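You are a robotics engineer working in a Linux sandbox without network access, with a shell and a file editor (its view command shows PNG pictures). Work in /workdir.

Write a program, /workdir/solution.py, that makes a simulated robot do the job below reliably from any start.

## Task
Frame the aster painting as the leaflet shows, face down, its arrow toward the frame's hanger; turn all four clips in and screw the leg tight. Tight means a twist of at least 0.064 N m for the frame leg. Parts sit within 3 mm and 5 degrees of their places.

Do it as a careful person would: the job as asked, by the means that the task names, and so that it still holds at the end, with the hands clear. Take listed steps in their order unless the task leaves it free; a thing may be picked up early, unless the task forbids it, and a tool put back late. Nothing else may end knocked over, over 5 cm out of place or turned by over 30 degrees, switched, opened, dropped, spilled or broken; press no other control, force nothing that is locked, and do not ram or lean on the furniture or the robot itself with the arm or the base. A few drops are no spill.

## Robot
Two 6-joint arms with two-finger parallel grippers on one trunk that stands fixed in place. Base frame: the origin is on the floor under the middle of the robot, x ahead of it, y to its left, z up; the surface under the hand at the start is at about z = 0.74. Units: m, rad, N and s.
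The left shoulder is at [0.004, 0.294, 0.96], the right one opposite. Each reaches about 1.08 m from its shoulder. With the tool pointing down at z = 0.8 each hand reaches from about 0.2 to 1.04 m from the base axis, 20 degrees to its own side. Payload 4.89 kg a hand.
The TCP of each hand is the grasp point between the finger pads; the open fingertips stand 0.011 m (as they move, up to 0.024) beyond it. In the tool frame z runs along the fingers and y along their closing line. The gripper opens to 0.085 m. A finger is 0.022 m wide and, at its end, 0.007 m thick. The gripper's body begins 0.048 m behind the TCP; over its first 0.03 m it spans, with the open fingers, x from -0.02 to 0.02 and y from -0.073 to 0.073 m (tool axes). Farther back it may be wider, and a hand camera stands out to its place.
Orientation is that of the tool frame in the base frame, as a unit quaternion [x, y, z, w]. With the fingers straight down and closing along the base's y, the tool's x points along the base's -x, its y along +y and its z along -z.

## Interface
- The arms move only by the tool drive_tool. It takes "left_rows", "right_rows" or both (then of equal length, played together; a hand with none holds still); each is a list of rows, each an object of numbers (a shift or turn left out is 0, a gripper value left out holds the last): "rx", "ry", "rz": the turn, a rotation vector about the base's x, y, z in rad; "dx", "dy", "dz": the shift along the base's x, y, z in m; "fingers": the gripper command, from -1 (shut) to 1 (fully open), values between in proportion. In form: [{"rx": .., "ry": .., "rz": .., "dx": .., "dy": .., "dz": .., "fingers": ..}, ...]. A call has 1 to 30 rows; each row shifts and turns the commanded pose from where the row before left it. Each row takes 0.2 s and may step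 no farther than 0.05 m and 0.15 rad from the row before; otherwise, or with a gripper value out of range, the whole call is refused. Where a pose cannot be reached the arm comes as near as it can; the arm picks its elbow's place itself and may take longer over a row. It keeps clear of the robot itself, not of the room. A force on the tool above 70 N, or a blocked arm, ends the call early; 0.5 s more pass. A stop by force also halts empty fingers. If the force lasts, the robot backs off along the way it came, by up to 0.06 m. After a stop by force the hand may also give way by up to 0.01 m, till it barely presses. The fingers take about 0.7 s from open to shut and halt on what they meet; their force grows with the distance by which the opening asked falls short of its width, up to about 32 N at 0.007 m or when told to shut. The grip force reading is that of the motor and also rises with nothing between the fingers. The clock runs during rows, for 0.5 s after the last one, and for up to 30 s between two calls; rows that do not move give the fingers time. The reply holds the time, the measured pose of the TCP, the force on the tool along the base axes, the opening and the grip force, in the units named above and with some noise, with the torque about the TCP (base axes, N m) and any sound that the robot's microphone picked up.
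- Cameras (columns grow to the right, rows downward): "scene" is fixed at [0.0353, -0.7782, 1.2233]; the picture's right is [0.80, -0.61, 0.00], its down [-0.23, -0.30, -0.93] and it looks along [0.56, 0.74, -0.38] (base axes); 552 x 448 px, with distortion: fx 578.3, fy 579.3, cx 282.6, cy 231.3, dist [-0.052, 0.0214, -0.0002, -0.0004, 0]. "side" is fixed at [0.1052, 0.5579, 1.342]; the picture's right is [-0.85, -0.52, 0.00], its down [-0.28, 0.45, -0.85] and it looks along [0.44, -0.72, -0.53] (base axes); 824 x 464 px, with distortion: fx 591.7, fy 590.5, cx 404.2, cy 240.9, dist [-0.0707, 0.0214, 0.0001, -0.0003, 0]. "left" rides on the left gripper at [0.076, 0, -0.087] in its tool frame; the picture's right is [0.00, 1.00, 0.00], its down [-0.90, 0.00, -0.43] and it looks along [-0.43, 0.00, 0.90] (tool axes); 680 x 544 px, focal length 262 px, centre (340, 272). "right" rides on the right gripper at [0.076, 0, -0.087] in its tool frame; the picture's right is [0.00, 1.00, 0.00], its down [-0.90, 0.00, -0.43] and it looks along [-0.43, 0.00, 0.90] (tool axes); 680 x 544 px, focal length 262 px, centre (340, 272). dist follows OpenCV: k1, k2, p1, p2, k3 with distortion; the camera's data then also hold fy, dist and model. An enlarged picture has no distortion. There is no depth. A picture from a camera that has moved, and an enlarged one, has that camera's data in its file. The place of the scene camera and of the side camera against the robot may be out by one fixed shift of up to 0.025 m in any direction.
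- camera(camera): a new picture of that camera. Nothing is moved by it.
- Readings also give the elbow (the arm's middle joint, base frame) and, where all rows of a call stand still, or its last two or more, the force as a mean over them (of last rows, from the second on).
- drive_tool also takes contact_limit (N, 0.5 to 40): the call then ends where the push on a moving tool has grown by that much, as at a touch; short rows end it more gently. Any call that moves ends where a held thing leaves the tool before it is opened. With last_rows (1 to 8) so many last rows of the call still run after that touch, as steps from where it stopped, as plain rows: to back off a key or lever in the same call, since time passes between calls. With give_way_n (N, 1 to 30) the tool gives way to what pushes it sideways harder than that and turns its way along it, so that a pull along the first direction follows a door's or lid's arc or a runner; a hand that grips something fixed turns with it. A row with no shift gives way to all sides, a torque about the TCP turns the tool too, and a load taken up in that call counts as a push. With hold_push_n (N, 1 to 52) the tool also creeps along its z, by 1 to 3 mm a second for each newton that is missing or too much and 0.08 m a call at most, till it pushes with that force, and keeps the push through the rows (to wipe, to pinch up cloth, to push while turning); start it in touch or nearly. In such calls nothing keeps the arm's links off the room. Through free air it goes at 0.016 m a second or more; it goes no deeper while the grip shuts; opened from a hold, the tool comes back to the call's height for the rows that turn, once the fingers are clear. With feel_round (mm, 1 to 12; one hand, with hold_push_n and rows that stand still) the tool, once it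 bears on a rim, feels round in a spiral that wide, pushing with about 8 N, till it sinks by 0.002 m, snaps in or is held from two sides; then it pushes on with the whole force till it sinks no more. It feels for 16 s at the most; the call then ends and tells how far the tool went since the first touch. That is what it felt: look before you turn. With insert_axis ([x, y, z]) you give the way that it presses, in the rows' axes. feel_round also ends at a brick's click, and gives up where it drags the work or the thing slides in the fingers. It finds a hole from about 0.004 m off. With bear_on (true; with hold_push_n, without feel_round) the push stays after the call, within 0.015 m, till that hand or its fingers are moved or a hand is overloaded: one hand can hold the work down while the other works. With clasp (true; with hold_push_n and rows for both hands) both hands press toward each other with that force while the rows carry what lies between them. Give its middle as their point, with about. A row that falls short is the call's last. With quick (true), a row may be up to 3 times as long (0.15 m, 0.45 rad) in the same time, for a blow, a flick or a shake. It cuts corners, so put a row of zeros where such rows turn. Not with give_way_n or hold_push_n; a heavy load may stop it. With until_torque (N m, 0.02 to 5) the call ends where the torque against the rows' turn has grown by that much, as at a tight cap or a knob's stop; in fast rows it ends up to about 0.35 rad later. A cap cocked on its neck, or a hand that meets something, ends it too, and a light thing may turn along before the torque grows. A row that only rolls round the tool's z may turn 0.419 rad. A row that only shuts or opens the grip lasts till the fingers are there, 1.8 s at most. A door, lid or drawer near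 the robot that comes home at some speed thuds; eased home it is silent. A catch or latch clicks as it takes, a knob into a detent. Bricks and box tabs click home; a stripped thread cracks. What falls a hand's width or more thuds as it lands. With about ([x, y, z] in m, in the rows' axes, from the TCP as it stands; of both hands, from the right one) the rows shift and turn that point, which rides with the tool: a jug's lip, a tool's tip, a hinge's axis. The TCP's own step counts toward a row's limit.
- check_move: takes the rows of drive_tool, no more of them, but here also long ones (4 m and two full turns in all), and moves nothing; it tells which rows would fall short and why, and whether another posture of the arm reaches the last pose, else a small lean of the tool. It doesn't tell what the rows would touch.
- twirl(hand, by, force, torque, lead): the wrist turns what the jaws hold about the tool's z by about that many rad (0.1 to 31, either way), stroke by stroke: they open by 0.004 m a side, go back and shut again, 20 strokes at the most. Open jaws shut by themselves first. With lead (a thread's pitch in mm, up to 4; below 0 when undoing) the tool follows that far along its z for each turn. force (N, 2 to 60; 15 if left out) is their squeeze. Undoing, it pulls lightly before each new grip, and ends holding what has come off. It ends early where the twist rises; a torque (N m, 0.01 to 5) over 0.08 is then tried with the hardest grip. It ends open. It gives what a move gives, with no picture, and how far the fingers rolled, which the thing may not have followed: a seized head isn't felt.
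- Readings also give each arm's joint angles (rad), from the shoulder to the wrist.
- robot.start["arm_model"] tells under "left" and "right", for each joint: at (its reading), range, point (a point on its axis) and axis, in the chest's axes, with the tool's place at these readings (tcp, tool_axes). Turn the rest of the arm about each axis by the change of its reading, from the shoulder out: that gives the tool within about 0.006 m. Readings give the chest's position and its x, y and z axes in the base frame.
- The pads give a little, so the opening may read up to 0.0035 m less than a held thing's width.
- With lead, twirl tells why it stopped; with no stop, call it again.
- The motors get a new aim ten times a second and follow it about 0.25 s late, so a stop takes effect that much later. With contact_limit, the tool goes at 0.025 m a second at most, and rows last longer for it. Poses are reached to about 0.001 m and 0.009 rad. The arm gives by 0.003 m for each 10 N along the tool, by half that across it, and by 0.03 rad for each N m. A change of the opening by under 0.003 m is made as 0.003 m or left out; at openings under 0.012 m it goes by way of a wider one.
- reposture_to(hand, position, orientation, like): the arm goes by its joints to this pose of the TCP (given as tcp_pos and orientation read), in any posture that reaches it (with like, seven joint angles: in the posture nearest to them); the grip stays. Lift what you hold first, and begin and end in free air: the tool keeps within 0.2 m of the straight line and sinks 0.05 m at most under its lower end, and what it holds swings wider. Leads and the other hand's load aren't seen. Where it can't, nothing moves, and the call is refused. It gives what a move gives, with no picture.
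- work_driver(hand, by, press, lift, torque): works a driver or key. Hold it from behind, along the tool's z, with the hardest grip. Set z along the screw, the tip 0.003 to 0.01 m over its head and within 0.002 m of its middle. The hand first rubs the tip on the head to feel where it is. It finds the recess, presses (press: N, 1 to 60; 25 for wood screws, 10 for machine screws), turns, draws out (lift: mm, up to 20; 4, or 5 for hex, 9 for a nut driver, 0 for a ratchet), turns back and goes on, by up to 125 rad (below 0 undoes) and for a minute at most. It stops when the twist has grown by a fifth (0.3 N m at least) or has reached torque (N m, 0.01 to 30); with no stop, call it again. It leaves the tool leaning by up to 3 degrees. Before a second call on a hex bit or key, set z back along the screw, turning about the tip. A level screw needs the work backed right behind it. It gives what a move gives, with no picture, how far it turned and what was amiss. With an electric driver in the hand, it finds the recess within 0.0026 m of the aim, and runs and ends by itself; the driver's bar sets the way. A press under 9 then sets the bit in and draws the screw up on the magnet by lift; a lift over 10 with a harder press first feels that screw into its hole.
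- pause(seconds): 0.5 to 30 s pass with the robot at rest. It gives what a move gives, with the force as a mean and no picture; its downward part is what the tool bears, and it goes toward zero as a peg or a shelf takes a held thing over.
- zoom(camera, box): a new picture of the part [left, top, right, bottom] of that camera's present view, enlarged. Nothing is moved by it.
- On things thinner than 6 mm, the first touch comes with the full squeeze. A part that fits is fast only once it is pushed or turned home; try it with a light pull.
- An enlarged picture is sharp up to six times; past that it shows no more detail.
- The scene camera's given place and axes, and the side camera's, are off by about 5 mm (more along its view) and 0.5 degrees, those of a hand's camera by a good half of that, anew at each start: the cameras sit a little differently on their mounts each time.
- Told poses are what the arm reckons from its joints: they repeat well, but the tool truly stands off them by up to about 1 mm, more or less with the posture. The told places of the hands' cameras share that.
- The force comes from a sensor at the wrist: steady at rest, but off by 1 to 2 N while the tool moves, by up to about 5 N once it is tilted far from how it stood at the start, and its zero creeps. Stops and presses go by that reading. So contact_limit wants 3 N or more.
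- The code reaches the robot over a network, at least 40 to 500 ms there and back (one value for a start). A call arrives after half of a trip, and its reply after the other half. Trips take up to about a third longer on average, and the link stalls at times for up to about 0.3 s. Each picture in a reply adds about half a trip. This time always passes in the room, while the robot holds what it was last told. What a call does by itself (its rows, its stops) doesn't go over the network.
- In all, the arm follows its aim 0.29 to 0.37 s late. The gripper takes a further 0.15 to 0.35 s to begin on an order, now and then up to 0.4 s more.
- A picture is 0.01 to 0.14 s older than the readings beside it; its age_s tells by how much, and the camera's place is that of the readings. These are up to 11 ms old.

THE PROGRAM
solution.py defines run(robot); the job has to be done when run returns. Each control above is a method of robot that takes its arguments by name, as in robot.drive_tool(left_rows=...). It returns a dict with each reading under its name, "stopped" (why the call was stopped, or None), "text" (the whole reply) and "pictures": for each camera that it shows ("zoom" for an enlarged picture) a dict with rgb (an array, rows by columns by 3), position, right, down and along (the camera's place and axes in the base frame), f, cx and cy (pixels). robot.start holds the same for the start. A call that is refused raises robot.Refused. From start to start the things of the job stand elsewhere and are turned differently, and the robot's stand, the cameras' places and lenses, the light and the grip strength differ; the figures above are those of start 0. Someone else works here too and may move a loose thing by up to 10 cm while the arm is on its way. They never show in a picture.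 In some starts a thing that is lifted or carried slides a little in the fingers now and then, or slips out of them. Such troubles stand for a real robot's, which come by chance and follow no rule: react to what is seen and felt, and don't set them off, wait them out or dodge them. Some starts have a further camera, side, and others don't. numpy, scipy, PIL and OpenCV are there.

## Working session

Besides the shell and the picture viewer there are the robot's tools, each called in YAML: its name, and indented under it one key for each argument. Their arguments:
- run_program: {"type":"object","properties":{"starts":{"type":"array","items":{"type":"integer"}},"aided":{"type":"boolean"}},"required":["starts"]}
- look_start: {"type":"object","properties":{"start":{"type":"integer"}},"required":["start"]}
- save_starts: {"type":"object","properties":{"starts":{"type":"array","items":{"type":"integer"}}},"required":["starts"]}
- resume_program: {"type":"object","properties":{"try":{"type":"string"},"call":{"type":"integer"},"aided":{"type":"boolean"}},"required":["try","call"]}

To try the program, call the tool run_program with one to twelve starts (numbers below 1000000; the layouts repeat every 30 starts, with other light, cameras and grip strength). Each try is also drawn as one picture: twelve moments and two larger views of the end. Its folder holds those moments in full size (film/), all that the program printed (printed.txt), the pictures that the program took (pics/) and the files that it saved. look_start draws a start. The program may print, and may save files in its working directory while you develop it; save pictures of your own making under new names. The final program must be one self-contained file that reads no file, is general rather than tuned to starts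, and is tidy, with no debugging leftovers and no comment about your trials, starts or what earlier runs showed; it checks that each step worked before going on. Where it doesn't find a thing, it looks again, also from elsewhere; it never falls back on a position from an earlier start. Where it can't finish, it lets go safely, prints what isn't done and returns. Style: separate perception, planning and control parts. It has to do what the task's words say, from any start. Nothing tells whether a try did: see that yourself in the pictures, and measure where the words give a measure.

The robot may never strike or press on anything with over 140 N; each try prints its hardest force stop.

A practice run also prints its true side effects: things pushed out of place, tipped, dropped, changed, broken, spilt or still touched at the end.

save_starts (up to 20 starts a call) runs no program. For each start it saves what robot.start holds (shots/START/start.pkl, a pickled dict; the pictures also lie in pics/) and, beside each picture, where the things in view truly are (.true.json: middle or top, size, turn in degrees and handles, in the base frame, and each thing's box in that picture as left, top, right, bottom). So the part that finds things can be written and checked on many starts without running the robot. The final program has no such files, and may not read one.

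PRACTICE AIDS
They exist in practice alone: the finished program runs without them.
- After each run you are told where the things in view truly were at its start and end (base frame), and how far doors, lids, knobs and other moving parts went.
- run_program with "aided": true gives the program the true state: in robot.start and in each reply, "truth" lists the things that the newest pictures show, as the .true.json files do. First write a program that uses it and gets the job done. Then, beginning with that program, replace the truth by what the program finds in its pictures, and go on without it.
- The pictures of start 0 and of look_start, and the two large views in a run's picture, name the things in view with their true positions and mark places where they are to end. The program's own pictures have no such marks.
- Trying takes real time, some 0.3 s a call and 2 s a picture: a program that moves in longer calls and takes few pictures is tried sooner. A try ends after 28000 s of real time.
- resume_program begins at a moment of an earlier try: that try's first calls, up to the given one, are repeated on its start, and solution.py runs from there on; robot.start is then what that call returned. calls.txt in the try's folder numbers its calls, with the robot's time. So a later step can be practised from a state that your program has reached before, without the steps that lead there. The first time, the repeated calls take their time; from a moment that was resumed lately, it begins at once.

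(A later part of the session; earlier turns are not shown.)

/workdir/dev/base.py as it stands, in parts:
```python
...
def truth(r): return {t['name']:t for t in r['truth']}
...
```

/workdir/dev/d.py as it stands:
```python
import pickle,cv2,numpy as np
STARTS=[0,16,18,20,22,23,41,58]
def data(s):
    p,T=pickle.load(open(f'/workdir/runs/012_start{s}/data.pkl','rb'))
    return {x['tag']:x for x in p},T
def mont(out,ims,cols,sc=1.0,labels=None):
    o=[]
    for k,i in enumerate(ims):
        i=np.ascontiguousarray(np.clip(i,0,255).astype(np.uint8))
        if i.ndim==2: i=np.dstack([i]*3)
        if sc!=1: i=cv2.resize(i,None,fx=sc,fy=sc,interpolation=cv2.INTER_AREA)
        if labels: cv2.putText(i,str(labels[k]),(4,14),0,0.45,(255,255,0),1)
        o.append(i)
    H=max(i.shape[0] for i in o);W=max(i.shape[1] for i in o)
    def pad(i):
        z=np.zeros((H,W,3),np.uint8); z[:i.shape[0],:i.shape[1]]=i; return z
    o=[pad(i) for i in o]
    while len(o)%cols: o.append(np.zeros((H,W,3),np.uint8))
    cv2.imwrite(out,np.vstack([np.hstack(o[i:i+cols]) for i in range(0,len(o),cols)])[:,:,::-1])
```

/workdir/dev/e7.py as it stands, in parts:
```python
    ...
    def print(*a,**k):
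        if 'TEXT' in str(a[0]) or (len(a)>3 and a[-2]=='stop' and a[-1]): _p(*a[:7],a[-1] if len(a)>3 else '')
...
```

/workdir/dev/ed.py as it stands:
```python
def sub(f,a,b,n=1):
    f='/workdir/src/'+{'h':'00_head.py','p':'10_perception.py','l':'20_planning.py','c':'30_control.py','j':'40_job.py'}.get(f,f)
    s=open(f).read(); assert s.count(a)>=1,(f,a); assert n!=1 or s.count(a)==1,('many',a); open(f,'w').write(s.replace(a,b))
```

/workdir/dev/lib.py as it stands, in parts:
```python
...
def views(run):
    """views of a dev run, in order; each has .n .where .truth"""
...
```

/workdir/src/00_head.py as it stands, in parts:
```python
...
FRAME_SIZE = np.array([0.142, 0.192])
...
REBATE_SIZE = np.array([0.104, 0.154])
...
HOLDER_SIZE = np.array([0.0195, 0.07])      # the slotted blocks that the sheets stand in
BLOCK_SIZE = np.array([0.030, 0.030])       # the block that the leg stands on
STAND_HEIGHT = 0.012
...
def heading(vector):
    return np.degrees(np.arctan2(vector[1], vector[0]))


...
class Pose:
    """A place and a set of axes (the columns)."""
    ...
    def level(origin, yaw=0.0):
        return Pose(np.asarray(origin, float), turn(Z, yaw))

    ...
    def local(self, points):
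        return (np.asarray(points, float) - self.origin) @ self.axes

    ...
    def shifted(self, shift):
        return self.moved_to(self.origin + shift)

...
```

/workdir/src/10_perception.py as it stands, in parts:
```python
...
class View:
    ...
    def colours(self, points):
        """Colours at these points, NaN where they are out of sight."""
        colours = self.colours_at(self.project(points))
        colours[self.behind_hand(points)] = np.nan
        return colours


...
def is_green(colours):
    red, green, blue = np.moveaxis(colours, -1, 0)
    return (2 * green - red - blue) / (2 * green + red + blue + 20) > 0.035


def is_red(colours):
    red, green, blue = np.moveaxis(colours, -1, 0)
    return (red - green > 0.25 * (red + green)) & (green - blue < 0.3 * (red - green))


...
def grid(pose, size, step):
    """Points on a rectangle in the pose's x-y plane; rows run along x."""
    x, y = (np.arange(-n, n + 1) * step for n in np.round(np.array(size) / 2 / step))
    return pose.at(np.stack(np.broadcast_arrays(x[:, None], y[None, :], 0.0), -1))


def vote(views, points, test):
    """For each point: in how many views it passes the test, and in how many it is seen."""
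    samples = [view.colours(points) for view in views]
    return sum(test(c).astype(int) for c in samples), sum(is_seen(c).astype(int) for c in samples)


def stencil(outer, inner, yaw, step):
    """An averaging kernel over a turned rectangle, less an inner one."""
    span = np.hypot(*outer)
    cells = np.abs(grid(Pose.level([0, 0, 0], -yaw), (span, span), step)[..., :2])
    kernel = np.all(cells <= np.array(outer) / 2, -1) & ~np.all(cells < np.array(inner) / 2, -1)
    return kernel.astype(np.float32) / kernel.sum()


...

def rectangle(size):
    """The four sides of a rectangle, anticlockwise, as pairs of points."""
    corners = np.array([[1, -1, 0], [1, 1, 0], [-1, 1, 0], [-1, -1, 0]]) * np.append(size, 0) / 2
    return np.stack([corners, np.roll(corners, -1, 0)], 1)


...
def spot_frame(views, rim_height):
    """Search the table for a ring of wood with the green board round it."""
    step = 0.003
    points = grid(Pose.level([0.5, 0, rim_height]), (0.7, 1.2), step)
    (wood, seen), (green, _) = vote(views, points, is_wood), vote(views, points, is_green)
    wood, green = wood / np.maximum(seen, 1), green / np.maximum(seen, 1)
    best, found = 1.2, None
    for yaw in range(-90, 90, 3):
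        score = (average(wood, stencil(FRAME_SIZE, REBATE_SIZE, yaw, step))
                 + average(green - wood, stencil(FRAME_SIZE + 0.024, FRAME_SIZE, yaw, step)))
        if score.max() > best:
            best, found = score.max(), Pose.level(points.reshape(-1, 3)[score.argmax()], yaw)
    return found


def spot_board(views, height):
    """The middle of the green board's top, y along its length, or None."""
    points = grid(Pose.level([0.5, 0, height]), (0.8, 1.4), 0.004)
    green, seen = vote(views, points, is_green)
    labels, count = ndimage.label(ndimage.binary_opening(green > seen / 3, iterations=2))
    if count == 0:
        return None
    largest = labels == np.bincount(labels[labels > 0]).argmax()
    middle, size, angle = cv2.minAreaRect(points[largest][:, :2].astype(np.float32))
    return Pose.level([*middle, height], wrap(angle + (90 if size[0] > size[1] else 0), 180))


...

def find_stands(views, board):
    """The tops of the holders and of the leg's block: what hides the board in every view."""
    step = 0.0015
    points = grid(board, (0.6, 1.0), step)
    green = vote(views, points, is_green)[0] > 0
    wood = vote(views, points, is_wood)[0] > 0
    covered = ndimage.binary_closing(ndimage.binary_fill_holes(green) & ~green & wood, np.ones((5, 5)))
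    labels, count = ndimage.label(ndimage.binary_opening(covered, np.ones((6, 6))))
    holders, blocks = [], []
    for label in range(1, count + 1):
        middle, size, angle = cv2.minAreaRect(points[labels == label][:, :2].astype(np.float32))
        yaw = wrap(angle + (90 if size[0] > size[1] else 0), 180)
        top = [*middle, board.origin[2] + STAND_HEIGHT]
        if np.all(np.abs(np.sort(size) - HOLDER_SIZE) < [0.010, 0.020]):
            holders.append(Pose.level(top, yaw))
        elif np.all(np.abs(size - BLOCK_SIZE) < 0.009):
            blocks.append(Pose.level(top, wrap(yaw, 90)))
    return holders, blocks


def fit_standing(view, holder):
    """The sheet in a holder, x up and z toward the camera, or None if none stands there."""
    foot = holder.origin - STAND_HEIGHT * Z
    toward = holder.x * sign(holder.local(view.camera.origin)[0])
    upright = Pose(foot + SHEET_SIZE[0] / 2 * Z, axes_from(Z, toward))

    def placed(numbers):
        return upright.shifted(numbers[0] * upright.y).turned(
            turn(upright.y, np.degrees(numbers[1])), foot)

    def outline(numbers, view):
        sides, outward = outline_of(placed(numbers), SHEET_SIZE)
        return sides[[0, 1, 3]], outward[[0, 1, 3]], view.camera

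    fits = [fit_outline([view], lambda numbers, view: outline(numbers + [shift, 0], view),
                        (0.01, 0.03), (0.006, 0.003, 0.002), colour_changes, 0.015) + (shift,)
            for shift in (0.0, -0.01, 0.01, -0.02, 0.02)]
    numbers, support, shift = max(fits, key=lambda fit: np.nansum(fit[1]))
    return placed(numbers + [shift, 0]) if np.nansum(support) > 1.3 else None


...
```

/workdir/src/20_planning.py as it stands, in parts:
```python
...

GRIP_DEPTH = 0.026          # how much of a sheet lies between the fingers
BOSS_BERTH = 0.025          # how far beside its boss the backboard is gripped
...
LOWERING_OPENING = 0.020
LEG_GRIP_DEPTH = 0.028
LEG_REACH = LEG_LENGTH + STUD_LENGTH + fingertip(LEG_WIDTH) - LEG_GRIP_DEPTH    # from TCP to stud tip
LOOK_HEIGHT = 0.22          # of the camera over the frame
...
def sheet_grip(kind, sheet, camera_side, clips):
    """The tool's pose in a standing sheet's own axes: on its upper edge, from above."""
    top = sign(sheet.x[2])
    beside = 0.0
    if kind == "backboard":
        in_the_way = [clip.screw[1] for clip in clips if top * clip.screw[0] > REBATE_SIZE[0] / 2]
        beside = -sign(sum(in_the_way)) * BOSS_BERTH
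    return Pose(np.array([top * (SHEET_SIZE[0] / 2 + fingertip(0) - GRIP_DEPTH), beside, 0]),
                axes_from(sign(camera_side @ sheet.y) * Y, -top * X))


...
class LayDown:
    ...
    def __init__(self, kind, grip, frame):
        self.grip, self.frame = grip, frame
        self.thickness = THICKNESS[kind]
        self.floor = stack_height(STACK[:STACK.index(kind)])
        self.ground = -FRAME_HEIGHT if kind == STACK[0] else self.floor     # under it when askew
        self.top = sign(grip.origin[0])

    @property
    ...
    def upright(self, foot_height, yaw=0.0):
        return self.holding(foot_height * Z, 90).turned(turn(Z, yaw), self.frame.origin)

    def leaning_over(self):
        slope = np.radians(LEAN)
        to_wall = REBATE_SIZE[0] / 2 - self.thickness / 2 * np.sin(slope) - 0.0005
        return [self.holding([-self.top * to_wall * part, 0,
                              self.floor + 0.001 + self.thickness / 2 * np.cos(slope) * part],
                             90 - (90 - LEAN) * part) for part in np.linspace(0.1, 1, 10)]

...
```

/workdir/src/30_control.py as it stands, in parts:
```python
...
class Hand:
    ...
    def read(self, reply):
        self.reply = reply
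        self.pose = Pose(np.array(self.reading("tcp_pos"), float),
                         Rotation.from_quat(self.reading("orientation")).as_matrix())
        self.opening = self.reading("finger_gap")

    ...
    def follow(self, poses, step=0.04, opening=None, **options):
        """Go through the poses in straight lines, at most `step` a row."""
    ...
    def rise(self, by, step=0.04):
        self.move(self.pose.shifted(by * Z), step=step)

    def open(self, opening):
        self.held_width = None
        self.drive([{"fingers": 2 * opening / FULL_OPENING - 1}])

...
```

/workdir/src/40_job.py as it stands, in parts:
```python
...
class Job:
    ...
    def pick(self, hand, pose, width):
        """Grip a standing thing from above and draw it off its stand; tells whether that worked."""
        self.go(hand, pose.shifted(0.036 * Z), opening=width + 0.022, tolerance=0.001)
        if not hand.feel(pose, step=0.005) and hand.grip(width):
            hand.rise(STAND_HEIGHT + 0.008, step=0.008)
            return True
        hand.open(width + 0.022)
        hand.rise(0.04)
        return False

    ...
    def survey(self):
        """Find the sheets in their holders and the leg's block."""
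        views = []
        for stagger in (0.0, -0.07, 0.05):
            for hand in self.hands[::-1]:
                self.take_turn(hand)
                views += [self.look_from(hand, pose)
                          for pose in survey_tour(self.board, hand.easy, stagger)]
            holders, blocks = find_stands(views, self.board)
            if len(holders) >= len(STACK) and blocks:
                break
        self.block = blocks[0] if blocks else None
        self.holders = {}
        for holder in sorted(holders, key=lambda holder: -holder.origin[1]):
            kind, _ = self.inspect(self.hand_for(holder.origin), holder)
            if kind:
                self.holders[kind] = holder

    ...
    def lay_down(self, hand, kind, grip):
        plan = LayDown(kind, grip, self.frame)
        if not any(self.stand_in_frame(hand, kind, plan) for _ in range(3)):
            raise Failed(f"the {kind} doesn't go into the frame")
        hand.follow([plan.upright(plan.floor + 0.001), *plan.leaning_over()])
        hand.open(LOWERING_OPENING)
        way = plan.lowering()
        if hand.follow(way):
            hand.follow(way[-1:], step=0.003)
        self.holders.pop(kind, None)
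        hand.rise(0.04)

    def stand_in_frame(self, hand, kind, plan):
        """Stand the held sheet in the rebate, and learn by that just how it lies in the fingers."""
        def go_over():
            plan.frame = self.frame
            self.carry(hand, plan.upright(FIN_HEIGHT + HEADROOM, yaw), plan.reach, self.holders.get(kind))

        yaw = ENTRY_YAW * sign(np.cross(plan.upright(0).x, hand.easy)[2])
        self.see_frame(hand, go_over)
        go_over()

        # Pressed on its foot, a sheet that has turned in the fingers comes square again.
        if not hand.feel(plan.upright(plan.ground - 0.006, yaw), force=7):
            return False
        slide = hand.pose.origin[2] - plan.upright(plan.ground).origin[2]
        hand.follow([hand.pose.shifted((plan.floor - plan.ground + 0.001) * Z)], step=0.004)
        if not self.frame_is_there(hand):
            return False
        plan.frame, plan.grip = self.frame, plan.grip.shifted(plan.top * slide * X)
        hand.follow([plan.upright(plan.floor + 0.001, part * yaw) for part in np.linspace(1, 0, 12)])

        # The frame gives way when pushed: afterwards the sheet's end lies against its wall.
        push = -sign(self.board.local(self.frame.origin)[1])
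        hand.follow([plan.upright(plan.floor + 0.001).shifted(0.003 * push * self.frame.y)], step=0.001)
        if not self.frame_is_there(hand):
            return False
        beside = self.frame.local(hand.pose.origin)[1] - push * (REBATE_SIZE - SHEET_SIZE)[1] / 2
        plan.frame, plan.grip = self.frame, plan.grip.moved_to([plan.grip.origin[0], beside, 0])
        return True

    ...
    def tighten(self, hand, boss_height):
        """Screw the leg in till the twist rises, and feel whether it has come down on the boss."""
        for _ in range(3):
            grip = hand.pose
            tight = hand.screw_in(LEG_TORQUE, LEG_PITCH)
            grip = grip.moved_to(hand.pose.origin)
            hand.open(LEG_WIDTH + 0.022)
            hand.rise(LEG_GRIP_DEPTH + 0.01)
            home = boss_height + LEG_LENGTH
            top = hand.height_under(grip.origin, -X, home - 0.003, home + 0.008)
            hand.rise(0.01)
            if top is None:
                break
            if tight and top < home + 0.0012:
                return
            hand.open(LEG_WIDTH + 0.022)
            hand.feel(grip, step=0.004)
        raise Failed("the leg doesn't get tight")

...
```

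View /workdir/tmp/a.png

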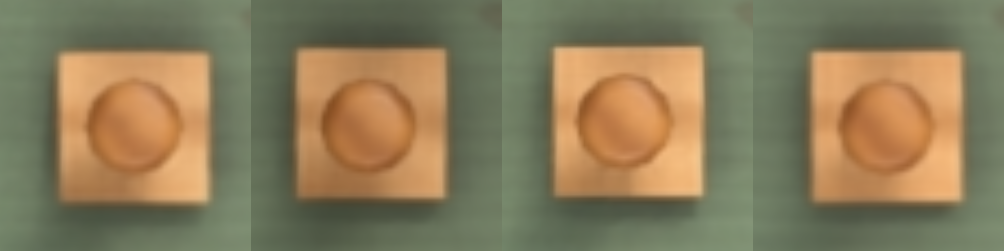

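```bash
cd /workdir/dev && cat > t6.py <<'E'
from lib import *
ims=[]
for s in (102,107,108):
    L=[v for v in views(f'018_start{s}') if v.where.endswith('>survey')][:6]
    vs=[v() for v in L]; c=np.array(L[-1].truth['acrylic pane']['centre'])
    pts=grid(Pose.level([c[0],c[1],0.748]),(0.2,0.2),0.001)
    for w in vs[:3]: ims.append(np.nan_to_num(w.colours(pts)))
    g=vote(vs,pts,is_green)[0]; wd=vote(vs,pts,is_wood)[0]
    ims.append(np.dstack([wd*80,g*80,0*g]))
mont('../tmp/a.png',ims,4,1.4)
E
python3 t6.py; sed -n '/^7[0-9] /p' ../runs/018_start105/log.txt | sed -E 's/ M\[[^]]*\]//; s/stopped in row.*changed.*/TOUCH/; s/lay_in>lay_down//; s/><genexpr>>//' | cut -c1-130; grep -E "^(6[4-9]|7[0-9]) |T picture frame |T acrylic|= fit_wooden" ../runs/018_start105/log.txt | sed -n '/^6[4-9]/,/^79/p' | grep -vE "drive" | cut -c1-110
```

```text
70 stand_in_frame drive r t152 p[398.7  66.  855.8] F[0.2, 0.0, -0.2] gap 2.0/18 q7 -0.3
71 stand_in_frame>frame_is_there camer
72 stand_in_frame drive r t156 p[398.5  65.4 855. ] F[0.4, 0.0, -0.8] gap 2.0/17 q7 -0.8
73 stand_in_frame drive r t158 p[398.3  63.7 855.7] F[0.4, 0.3, 0.0] gap 2.0/18 q7 -0.8
74 stand_in_frame>frame_is_there camer
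75  drive r t162 p[402.1  65.4 842.2] F[0.7, 0.3, 1.1] gap 2.0/18 q7 -1.0
76  drive r t163 p[402.1  65.4 842.2] F[0.4, 0.4, 1.5] gap 20.0/0 q7 -1.0
77  drive r t169 p[343.5  51.7 796.7] F[0.8, 0.9, 1.1] gap 20.0/0 q7 -0.9
78  drive r t170 p[343.3  51.3 836.8] F[0.1, 0.2, 0.5] gap 20.0/0 q7 -0.9
79 lay_in>settle>view_frame>see_frame>go_over drive r t173 p[391.6 108.1 896.7] F[0.1, 0.3, 0.6] gap 85.3/0 q7 -1.0
65 lay_in>lay_down><genexpr>>stand_in_frame>see_frame camer
      T acrylic pane [0.398, 0.065, 0.849] -122.0 90
    = fit_wooden_top P([398.9  65.8 764.2] x[ 1.    -0.002  0.   ] z[0. 0. 1.])
71 lay_in>lay_down><genexpr>>stand_in_frame>frame_is_there camer
      T acrylic pane [0.398, 0.064, 0.806] -122.0 90
    = fit_wooden_top P([398.6  66.  764.2] x[ 1.    -0.001  0.   ] z[0. 0. 1.])
74 lay_in>lay_down><genexpr>>stand_in_frame>frame_is_there camer
      T acrylic pane [0.399, 0.062, 0.806] -90.0 90
      T picture frame [0.403, 0.062, 0.757] -76.0 0
    = fit_wooden_top P([402.3  62.9 764.2] x[0.973 0.232 0.   ] z[0. 0. 1.])
```

View /workdir/tmp/a.png

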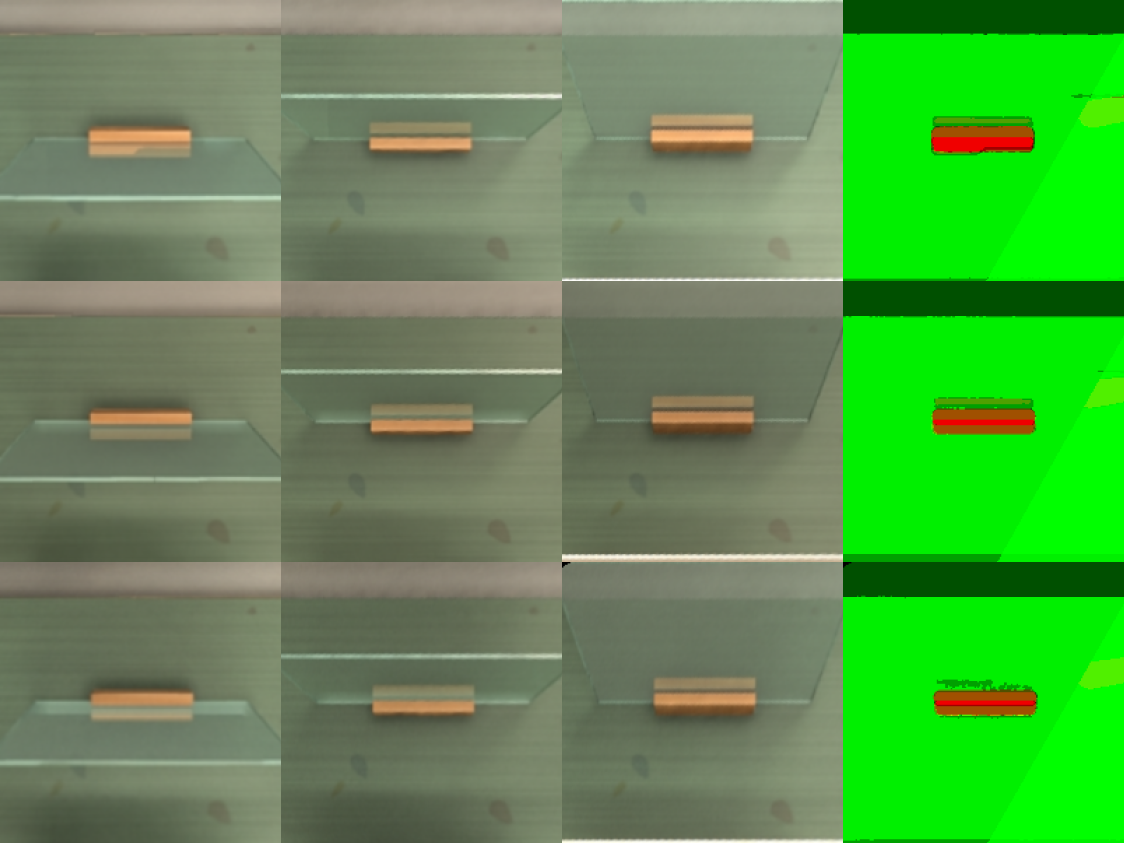

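```bash
cd /workdir/dev && cat > t11.py <<'E'
from lib import *
for r in sorted(glob.glob('/workdir/runs/01[68]*')):
    L=[v for v in views(os.path.basename(r)) if v.where.endswith('prepare>survey')][:6]
    vs=[v() for v in L]; c=np.array(L[-1].truth['acrylic pane']['centre'])
    red=lambda k:(k[...,0]-k[...,1])/(k[...,0]+k[...,1]+20)
    o=[]
    for w,sx in ((vs[0],1),(vs[2],-1)):
        b=w.colours(grid(Pose.level([c[0]+0.06,c[1]-0.02,0.748]),(0.26,0.26),0.002)); g=is_green(b)
        m=np.median(red(b[g]))
        t=w.colours(grid(Pose.level([c[0]+sx*0.006,c[1],0.760]),(0.002,0.05),0.001))
        o.append('board %.3f +%.3f(99%%) thru %+.3f'%(m,np.percentile(red(b[g]),97)-m,np.median(red(t))-m))
    print(r[-8:],*o,sep=' | ')
E
python3 t11.py
```

```text
_start13 | board -0.065 +0.030(99%) thru +0.157 | board -0.063 +0.028(99%) thru +0.123
_start14 | board -0.064 +0.029(99%) thru +0.154 | board -0.062 +0.025(99%) thru +0.127
_start15 | board -0.059 +0.032(99%) thru +0.154 | board -0.056 +0.024(99%) thru +0.137
_start17 | board -0.044 +0.029(99%) thru +0.132 | board -0.042 +0.025(99%) thru +0.131
_start19 | board -0.041 +0.028(99%) thru +0.089 | board -0.039 +0.024(99%) thru +0.132
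_start21 | board -0.067 +0.026(99%) thru +0.131 | board -0.064 +0.022(99%) thru +0.139
_start24 | board -0.050 +0.038(99%) thru +0.081 | board -0.050 +0.021(99%) thru +0.113
_start25 | board -0.030 +0.023(99%) thru +0.155 | board -0.028 +0.022(99%) thru +0.125
_start26 | board -0.048 +0.024(99%) thru +0.130 | board -0.046 +0.023(99%) thru +0.138
_start27 | board -0.060 +0.026(99%) thru +0.116 | board -0.058 +0.020(99%) thru +0.139
_start28 | board -0.057 +0.025(99%) thru +0.131 | board -0.056 +0.019(99%) thru +0.139
_start29 | board -0.022 +0.021(99%) thru +0.151 | board -0.020 +0.022(99%) thru +0.131
start101 | board -0.056 +0.023(99%) thru +0.161 | board -0.053 +0.025(99%) thru +0.115
start102 | board -0.057 +0.030(99%) thru +0.087 | board -0.054 +0.025(99%) thru +0.136
start103 | board -0.052 +0.031(99%) thru +0.083 | board -0.050 +0.023(99%) thru +0.132
start104 | board -0.046 +0.026(99%) thru +0.118 | board -0.045 +0.025(99%) thru +0.137
start105 | board -0.059 +0.032(99%) thru +0.130 | board -0.056 +0.032(99%) thru +0.142
start106 | board -0.064 +0.028(99%) thru +0.169 | board -0.061 +0.029(99%) thru +0.102
start107 | board -0.044 +0.040(99%) thru +0.075 | board -0.043 +0.025(99%) thru +0.122
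start108 | board -0.055 +0.038(99%) thru +0.094 | board -0.053 +0.026(99%) thru +0.109
start109 | board -0.043 +0.019(99%) thru +0.164 | board -0.041 +0.019(99%) thru +0.115
start110 | board -0.035 +0.018(99%) thru +0.103 | board -0.035 +0.021(99%) thru +0.117
start111 | board -0.039 +0.017(99%) thru +0.156 | board -0.038 +0.019(99%) thru +0.107
start112 | board -0.034 +0.027(99%) thru +0.082 | board -0.033 +0.024(99%) thru +0.119
```

```bash
cd /workdir/dev && python3 - <<'E'
from ed import sub
sub('p','''def is_red(colours):''','''def is_bare_board(colours):
    """Which colours are green and no redder than most green ones, as wood behind the pane is."""
    green = is_green(colours)
    redness = (colours[..., 0] - colours[..., 1]) / (colours[..., 0] + colours[..., 1] + 20)
    return green & (redness < np.median(redness[green]) + 0.04) if green.any() else green


def is_red(colours):''')
sub('p','green = vote(views, points, is_green)[0] > 0','green = vote(views, points, is_bare_board)[0] > 0')
sub('l','GRIP_DEPTH = 0.026          # how much of a sheet lies between the fingers','GRIP_DEPTH = 0.032          # how much of a sheet, or of the leg, lies between the fingers')
sub('l','LEG_GRIP_DEPTH = 0.028\n','')
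sub('l','- LEG_GRIP_DEPTH','- GRIP_DEPTH')
sub('j','LEG_GRIP_DEPTH + 0.01','GRIP_DEPTH + 0.01')
sub('j','pose.shifted(0.036 * Z)','pose.shifted((GRIP_DEPTH + 0.008) * Z)')
sub('j','''        hand.open(width + 0.022)
        hand.rise(0.04)
        return False''','''        hand.open(width + 0.022)
        hand.rise(GRIP_DEPTH + 0.01)
        return False''')
sub('l','''# under it when askew
''','''# under it when askew
        self.afloat = 0.7 * self.floor      # a foot at this height is between the walls, and free
''')
sub('j','hand.pose.shifted((plan.floor - plan.ground + 0.001) * Z)','hand.pose.shifted((plan.afloat - plan.ground) * Z)')
sub('j','plan.upright(plan.floor + 0.001, part * yaw)','plan.upright(plan.afloat, part * yaw)')
sub('j','plan.upright(plan.floor + 0.001).shifted(0.003','plan.upright(plan.afloat).shifted(0.003')
sub('j','hand.follow([plan.upright(plan.floor + 0.001), *plan.leaning_over()])','hand.follow([plan.upright(plan.afloat), *plan.leaning_over()])')
E
cat > t12.py <<'E'
from lib import *
import sys
from multiprocessing import Pool
def f(r):
    L=[v for v in views(os.path.basename(r)) if v.where.endswith('prepare>survey')]
    c=np.array(L[-1].truth['picture frame']['centre']); o=[]
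    for n in sorted({6,len(L)}):
        H,B=find_stands([v() for v in L[:n]],Pose.level([c[0]-0.03,c[1],0.748]))
        e=[]
        for p in H+B:
            d=(p.origin-c)[:2]*1e3
            t=min([(-105,-240),(30,-240),(-105,240),(30,240),(-140,-70)],key=lambda t:np.linalg.norm(d-t)); e.append([*(d-t),heading(p.x)])
        o.append('%d+%d %s'%(len(H),len(B),np.abs(e).max(0).round(1)))
    return r[-3:]+' '+' / '.join(o)
print(' | '.join(Pool(8).map(f,sum((sorted(glob.glob(f'/workdir/runs/{a}*')) for a in sys.argv[1:]),[]))))
E
nproc; python3 t12.py 015 016 018
```

```text
2
rt5 4+1 [1.5 1.5 0. ] | rt8 4+1 [1.2 1.2 0. ] | t13 4+1 [1.3 1.8 0. ] | t14 4+1 [0.8 1.5 0. ] | t15 4+1 [0.7 1.5 0. ] | t17 4+1 [0.7 0.8 0. ] | t19 4+1 [0.7 1.5 0. ] | t21 4+1 [2.2 0.8 0. ] | t24 4+1 [1.5 2.3 0. ] | t25 3+1 [1.2 0.8 0. ] | t26 3+1 [3.  1.5 0. ] | t27 4+1 [2.2 2.3 0. ] | t28 4+1 [1.5 1.5 0. ] | t29 3+1 [0.7 0.8 0. ] | 101 4+1 [1.2 1.  0. ] | 102 3+1 [0.7 1.5 0. ] / 4+1 [1.5 1.5 0. ] | 103 4+1 [0.8 0.8 0. ] | 104 4+1 [2.2 0.8 0. ] | 105 4+1 [1.5 2.3 0. ] | 106 4+1 [1.5 3.  0. ] | 107 4+1 [0.7 1.5 0. ] / 4+1 [0.7 1.5 0. ] | 108 4+1 [0.7 0.8 0. ] / 4+1 [1.5 1.5 0. ] | 109 4+1 [1.3 0.8 0. ] | 110 4+1 [1.2 0.8 0. ] | 111 4+1 [0.8 1.2 0. ] | 112 4+1 [0.8 3.7 0. ]
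```

```bash
cd /workdir/dev && cat > t6.py <<'E'
from lib import *
ims=[]
for r in ('016_start25','016_start26','016_start29','018_start102'):
    L=[v for v in views(r) if v.where.endswith('>survey')][:6]
    vs=[v() for v in L]; c=np.array(L[-1].truth['picture frame']['centre'])
    pts=grid(Pose.level([c[0]-0.03,c[1],0.748]),(0.6,1.0),0.0015)
    g=vote(vs,pts,is_bare_board)[0]>0; g2=vote(vs,pts,is_green)[0]>0; wd=vote(vs,pts,is_wood)[0]>0
    ims.append(np.dstack([wd*200,g*200,g2*200])[80:320,50:-50])
mont('../tmp/a.png',ims,2,1)
E
python3 t6.py
```

```text
(no output)
```

View /workdir/tmp/a.png

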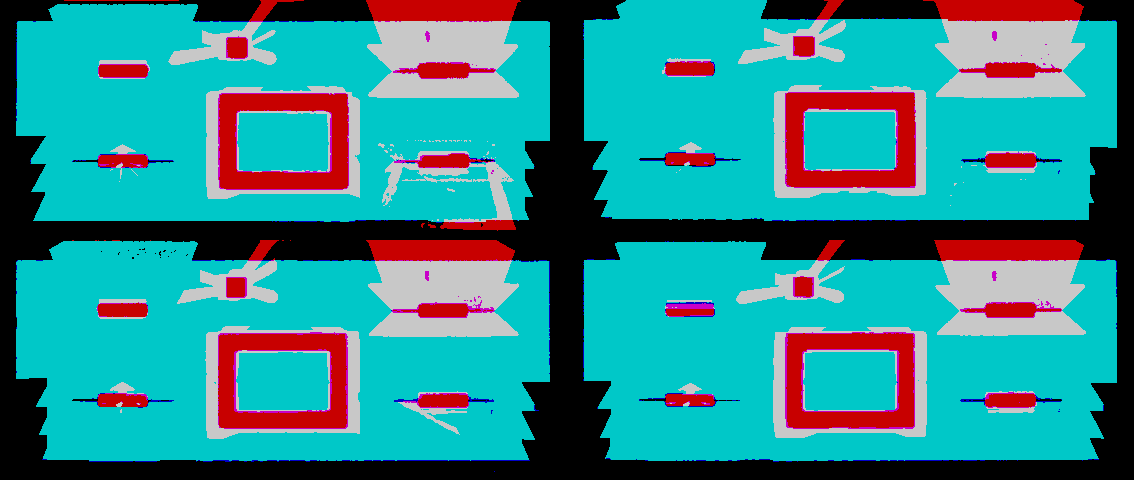

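```bash
cd /workdir/dev && python3 - <<'E'
from ed import sub
s=open('/workdir/src/10_perception.py').read()
a=s.index('def find_stands'); b=s.index('def fit_standing')
sub('p',s[a:b],'''def find_stands(views, board, frame):
    """The tops of the holders and of the leg's block: wood that hides the board in every view."""
    step = 0.0015
    points = grid(board, (0.6, 1.0), step)
    bare = vote(views, points, is_bare_board)[0] > 0
    wood = vote(views, points, is_wood)[0] > 0
    covered = ndimage.binary_fill_holes(bare) & ~bare & wood & ~within(frame, FRAME_SIZE + 0.01, points)

    def blobs(size, yaws):
        def score(yaw):
            return average(covered, stencil(size, (0, 0), yaw, step, size + 0.012)
                           - stencil(size + 0.012, size, yaw, step))

        return best_matches(score, yaws, board, points + STAND_HEIGHT * Z, least=0.62, apart=0.06)

    return blobs(HOLDER_SIZE, range(-90, 90, 2)), blobs(BLOCK_SIZE, range(-45, 45, 5))


''')
a=s.index('def stencil'); b=s.index('def rectangle')
sub('p',s[a:b],'''def within(pose, size, points):
    return np.all(np.abs(pose.local(points)[..., :2]) <= np.array(size) / 2, -1)


def stencil(outer, inner, yaw, step):
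    """An averaging kernel over a turned rectangle, less an inner one."""
    span = np.hypot(*outer)
    cells, middle = grid(Pose.level([0, 0, 0]), (span, span), step), Pose.level([0, 0, 0], yaw)
    kernel = within(middle, outer, cells) & ~within(middle, inner, cells)
    return kernel / kernel.sum()


def average(image, kernel):
    return cv2.filter2D(image.astype(np.float32), -1, kernel.astype(np.float32),
                        borderType=cv2.BORDER_CONSTANT)


def best_matches(score, yaws, plane, points, least, apart):
    """Level poses at the peaks of score(yaw), a map over a plane's grid points; the best first."""
    best, best_yaw = np.full(points.shape[:2], -np.inf), np.zeros(points.shape[:2])
    for yaw in yaws:
        scores = score(yaw)
        best_yaw[scores > best] = yaw
        best = np.maximum(best, scores)
    poses = []
    while best.max() > least:
        peak = np.unravel_index(best.argmax(), best.shape)
        poses.append(Pose.level(points[peak], heading(plane.x) + best_yaw[peak]))
        best[np.linalg.norm(points - points[peak], axis=-1) < apart] = -np.inf
    return poses


''')
sub('p','''            return average(covered, stencil(size, (0, 0), yaw, step, size + 0.012)
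                           - stencil(size + 0.012, size, yaw, step))''','''            return (average(covered, stencil(size, (-1, -1), yaw, step))
                    - average(covered, stencil(size + 0.012, size, yaw, step)))''')
sub('p','stencil(size, (-1, -1), yaw, step)','stencil(size, None, yaw, step)')
sub('p','''    kernel = within(middle, outer, cells) & ~within(middle, inner, cells)
''','''    kernel = within(middle, outer, cells)
    if inner is not None:
        kernel &= ~within(middle, inner, cells)
''')
s=open('/workdir/src/10_perception.py').read()
a=s.index('    points = grid(Pose.level([0.5, 0, rim_height])'); b=s.index('def spot_board')
sub('p',s[a:b],'''    table = Pose.level([0.5, 0, rim_height])
    points = grid(table, (0.7, 1.2), step)
    (wood, seen), (green, _) = vote(views, points, is_wood), vote(views, points, is_green)
    wood, green = wood / np.maximum(seen, 1), green / np.maximum(seen, 1)

    def score(yaw):
        return (average(wood, stencil(FRAME_SIZE, REBATE_SIZE, yaw, step))
                + average(green - wood, stencil(FRAME_SIZE + 0.024, FRAME_SIZE, yaw, step)))

    found = best_matches(score, range(-90, 90, 3), table, points, least=1.2, apart=0.2)
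    return found[0] if found else None


''')
sub('j','find_stands(views, self.board)','find_stands(views, self.board, self.frame)')
E
sed -i 's/Pose.level(\[c\[0\]-0.03,c\[1\],0.748\]))/Pose.level([c[0]-0.03,c[1],0.748]),Pose.level(c))/; s/Pool(8)/Pool(2)/' t12.py; time python3 t12.py 015 016 018
```

```text
rt5 4+1 [1.5 3.  0. ] | rt8 4+1 [0.5 3.  0. ] | t13 4+1 [1.5 3.  0. ] | t14 4+1 [1.5 1.5 0. ] | t15 4+1 [1.5 1.5 2. ] | t17 4+1 [1.5 1.5 0. ] | t19 4+1 [3.  1.5 0. ] | t21 4+1 [3.  1.5 0. ] | t24 4+1 [1.5 3.  0. ] | t25 3+1 [1.5 3.  0. ] | t26 4+1 [1.5 1.5 0. ] | t27 3+1 [1.5 1.5 0. ] | t28 4+1 [1.5 1.5 5. ] | t29 4+1 [1.5 1.5 0. ] | 101 3+1 [1.5 1.5 0. ] | 102 4+1 [1.5 1.5 0. ] / 4+1 [1.5 1.5 0. ] | 103 3+1 [0.5 1.5 2. ] | 104 4+1 [1.5 1.5 0. ] | 105 4+1 [1.5 3.  5. ] | 106 4+1 [1.5 1.5 0. ] | 107 4+1 [1.5 1.5 0. ] / 3+1 [1.5 1.5 0. ] | 108 4+1 [1.5 1.5 5. ] / 3+1 [0.5 1.5 5. ] | 109 4+1 [1.5 3.  4. ] | 110 4+1 [1.5 3.  0. ] | 111 3+1 [1.5 1.5 0. ] | 112 3+1 [1.5 3.  0. ]
real	0m58.825s
user	1m45.997s
sys	0m3.294s
```

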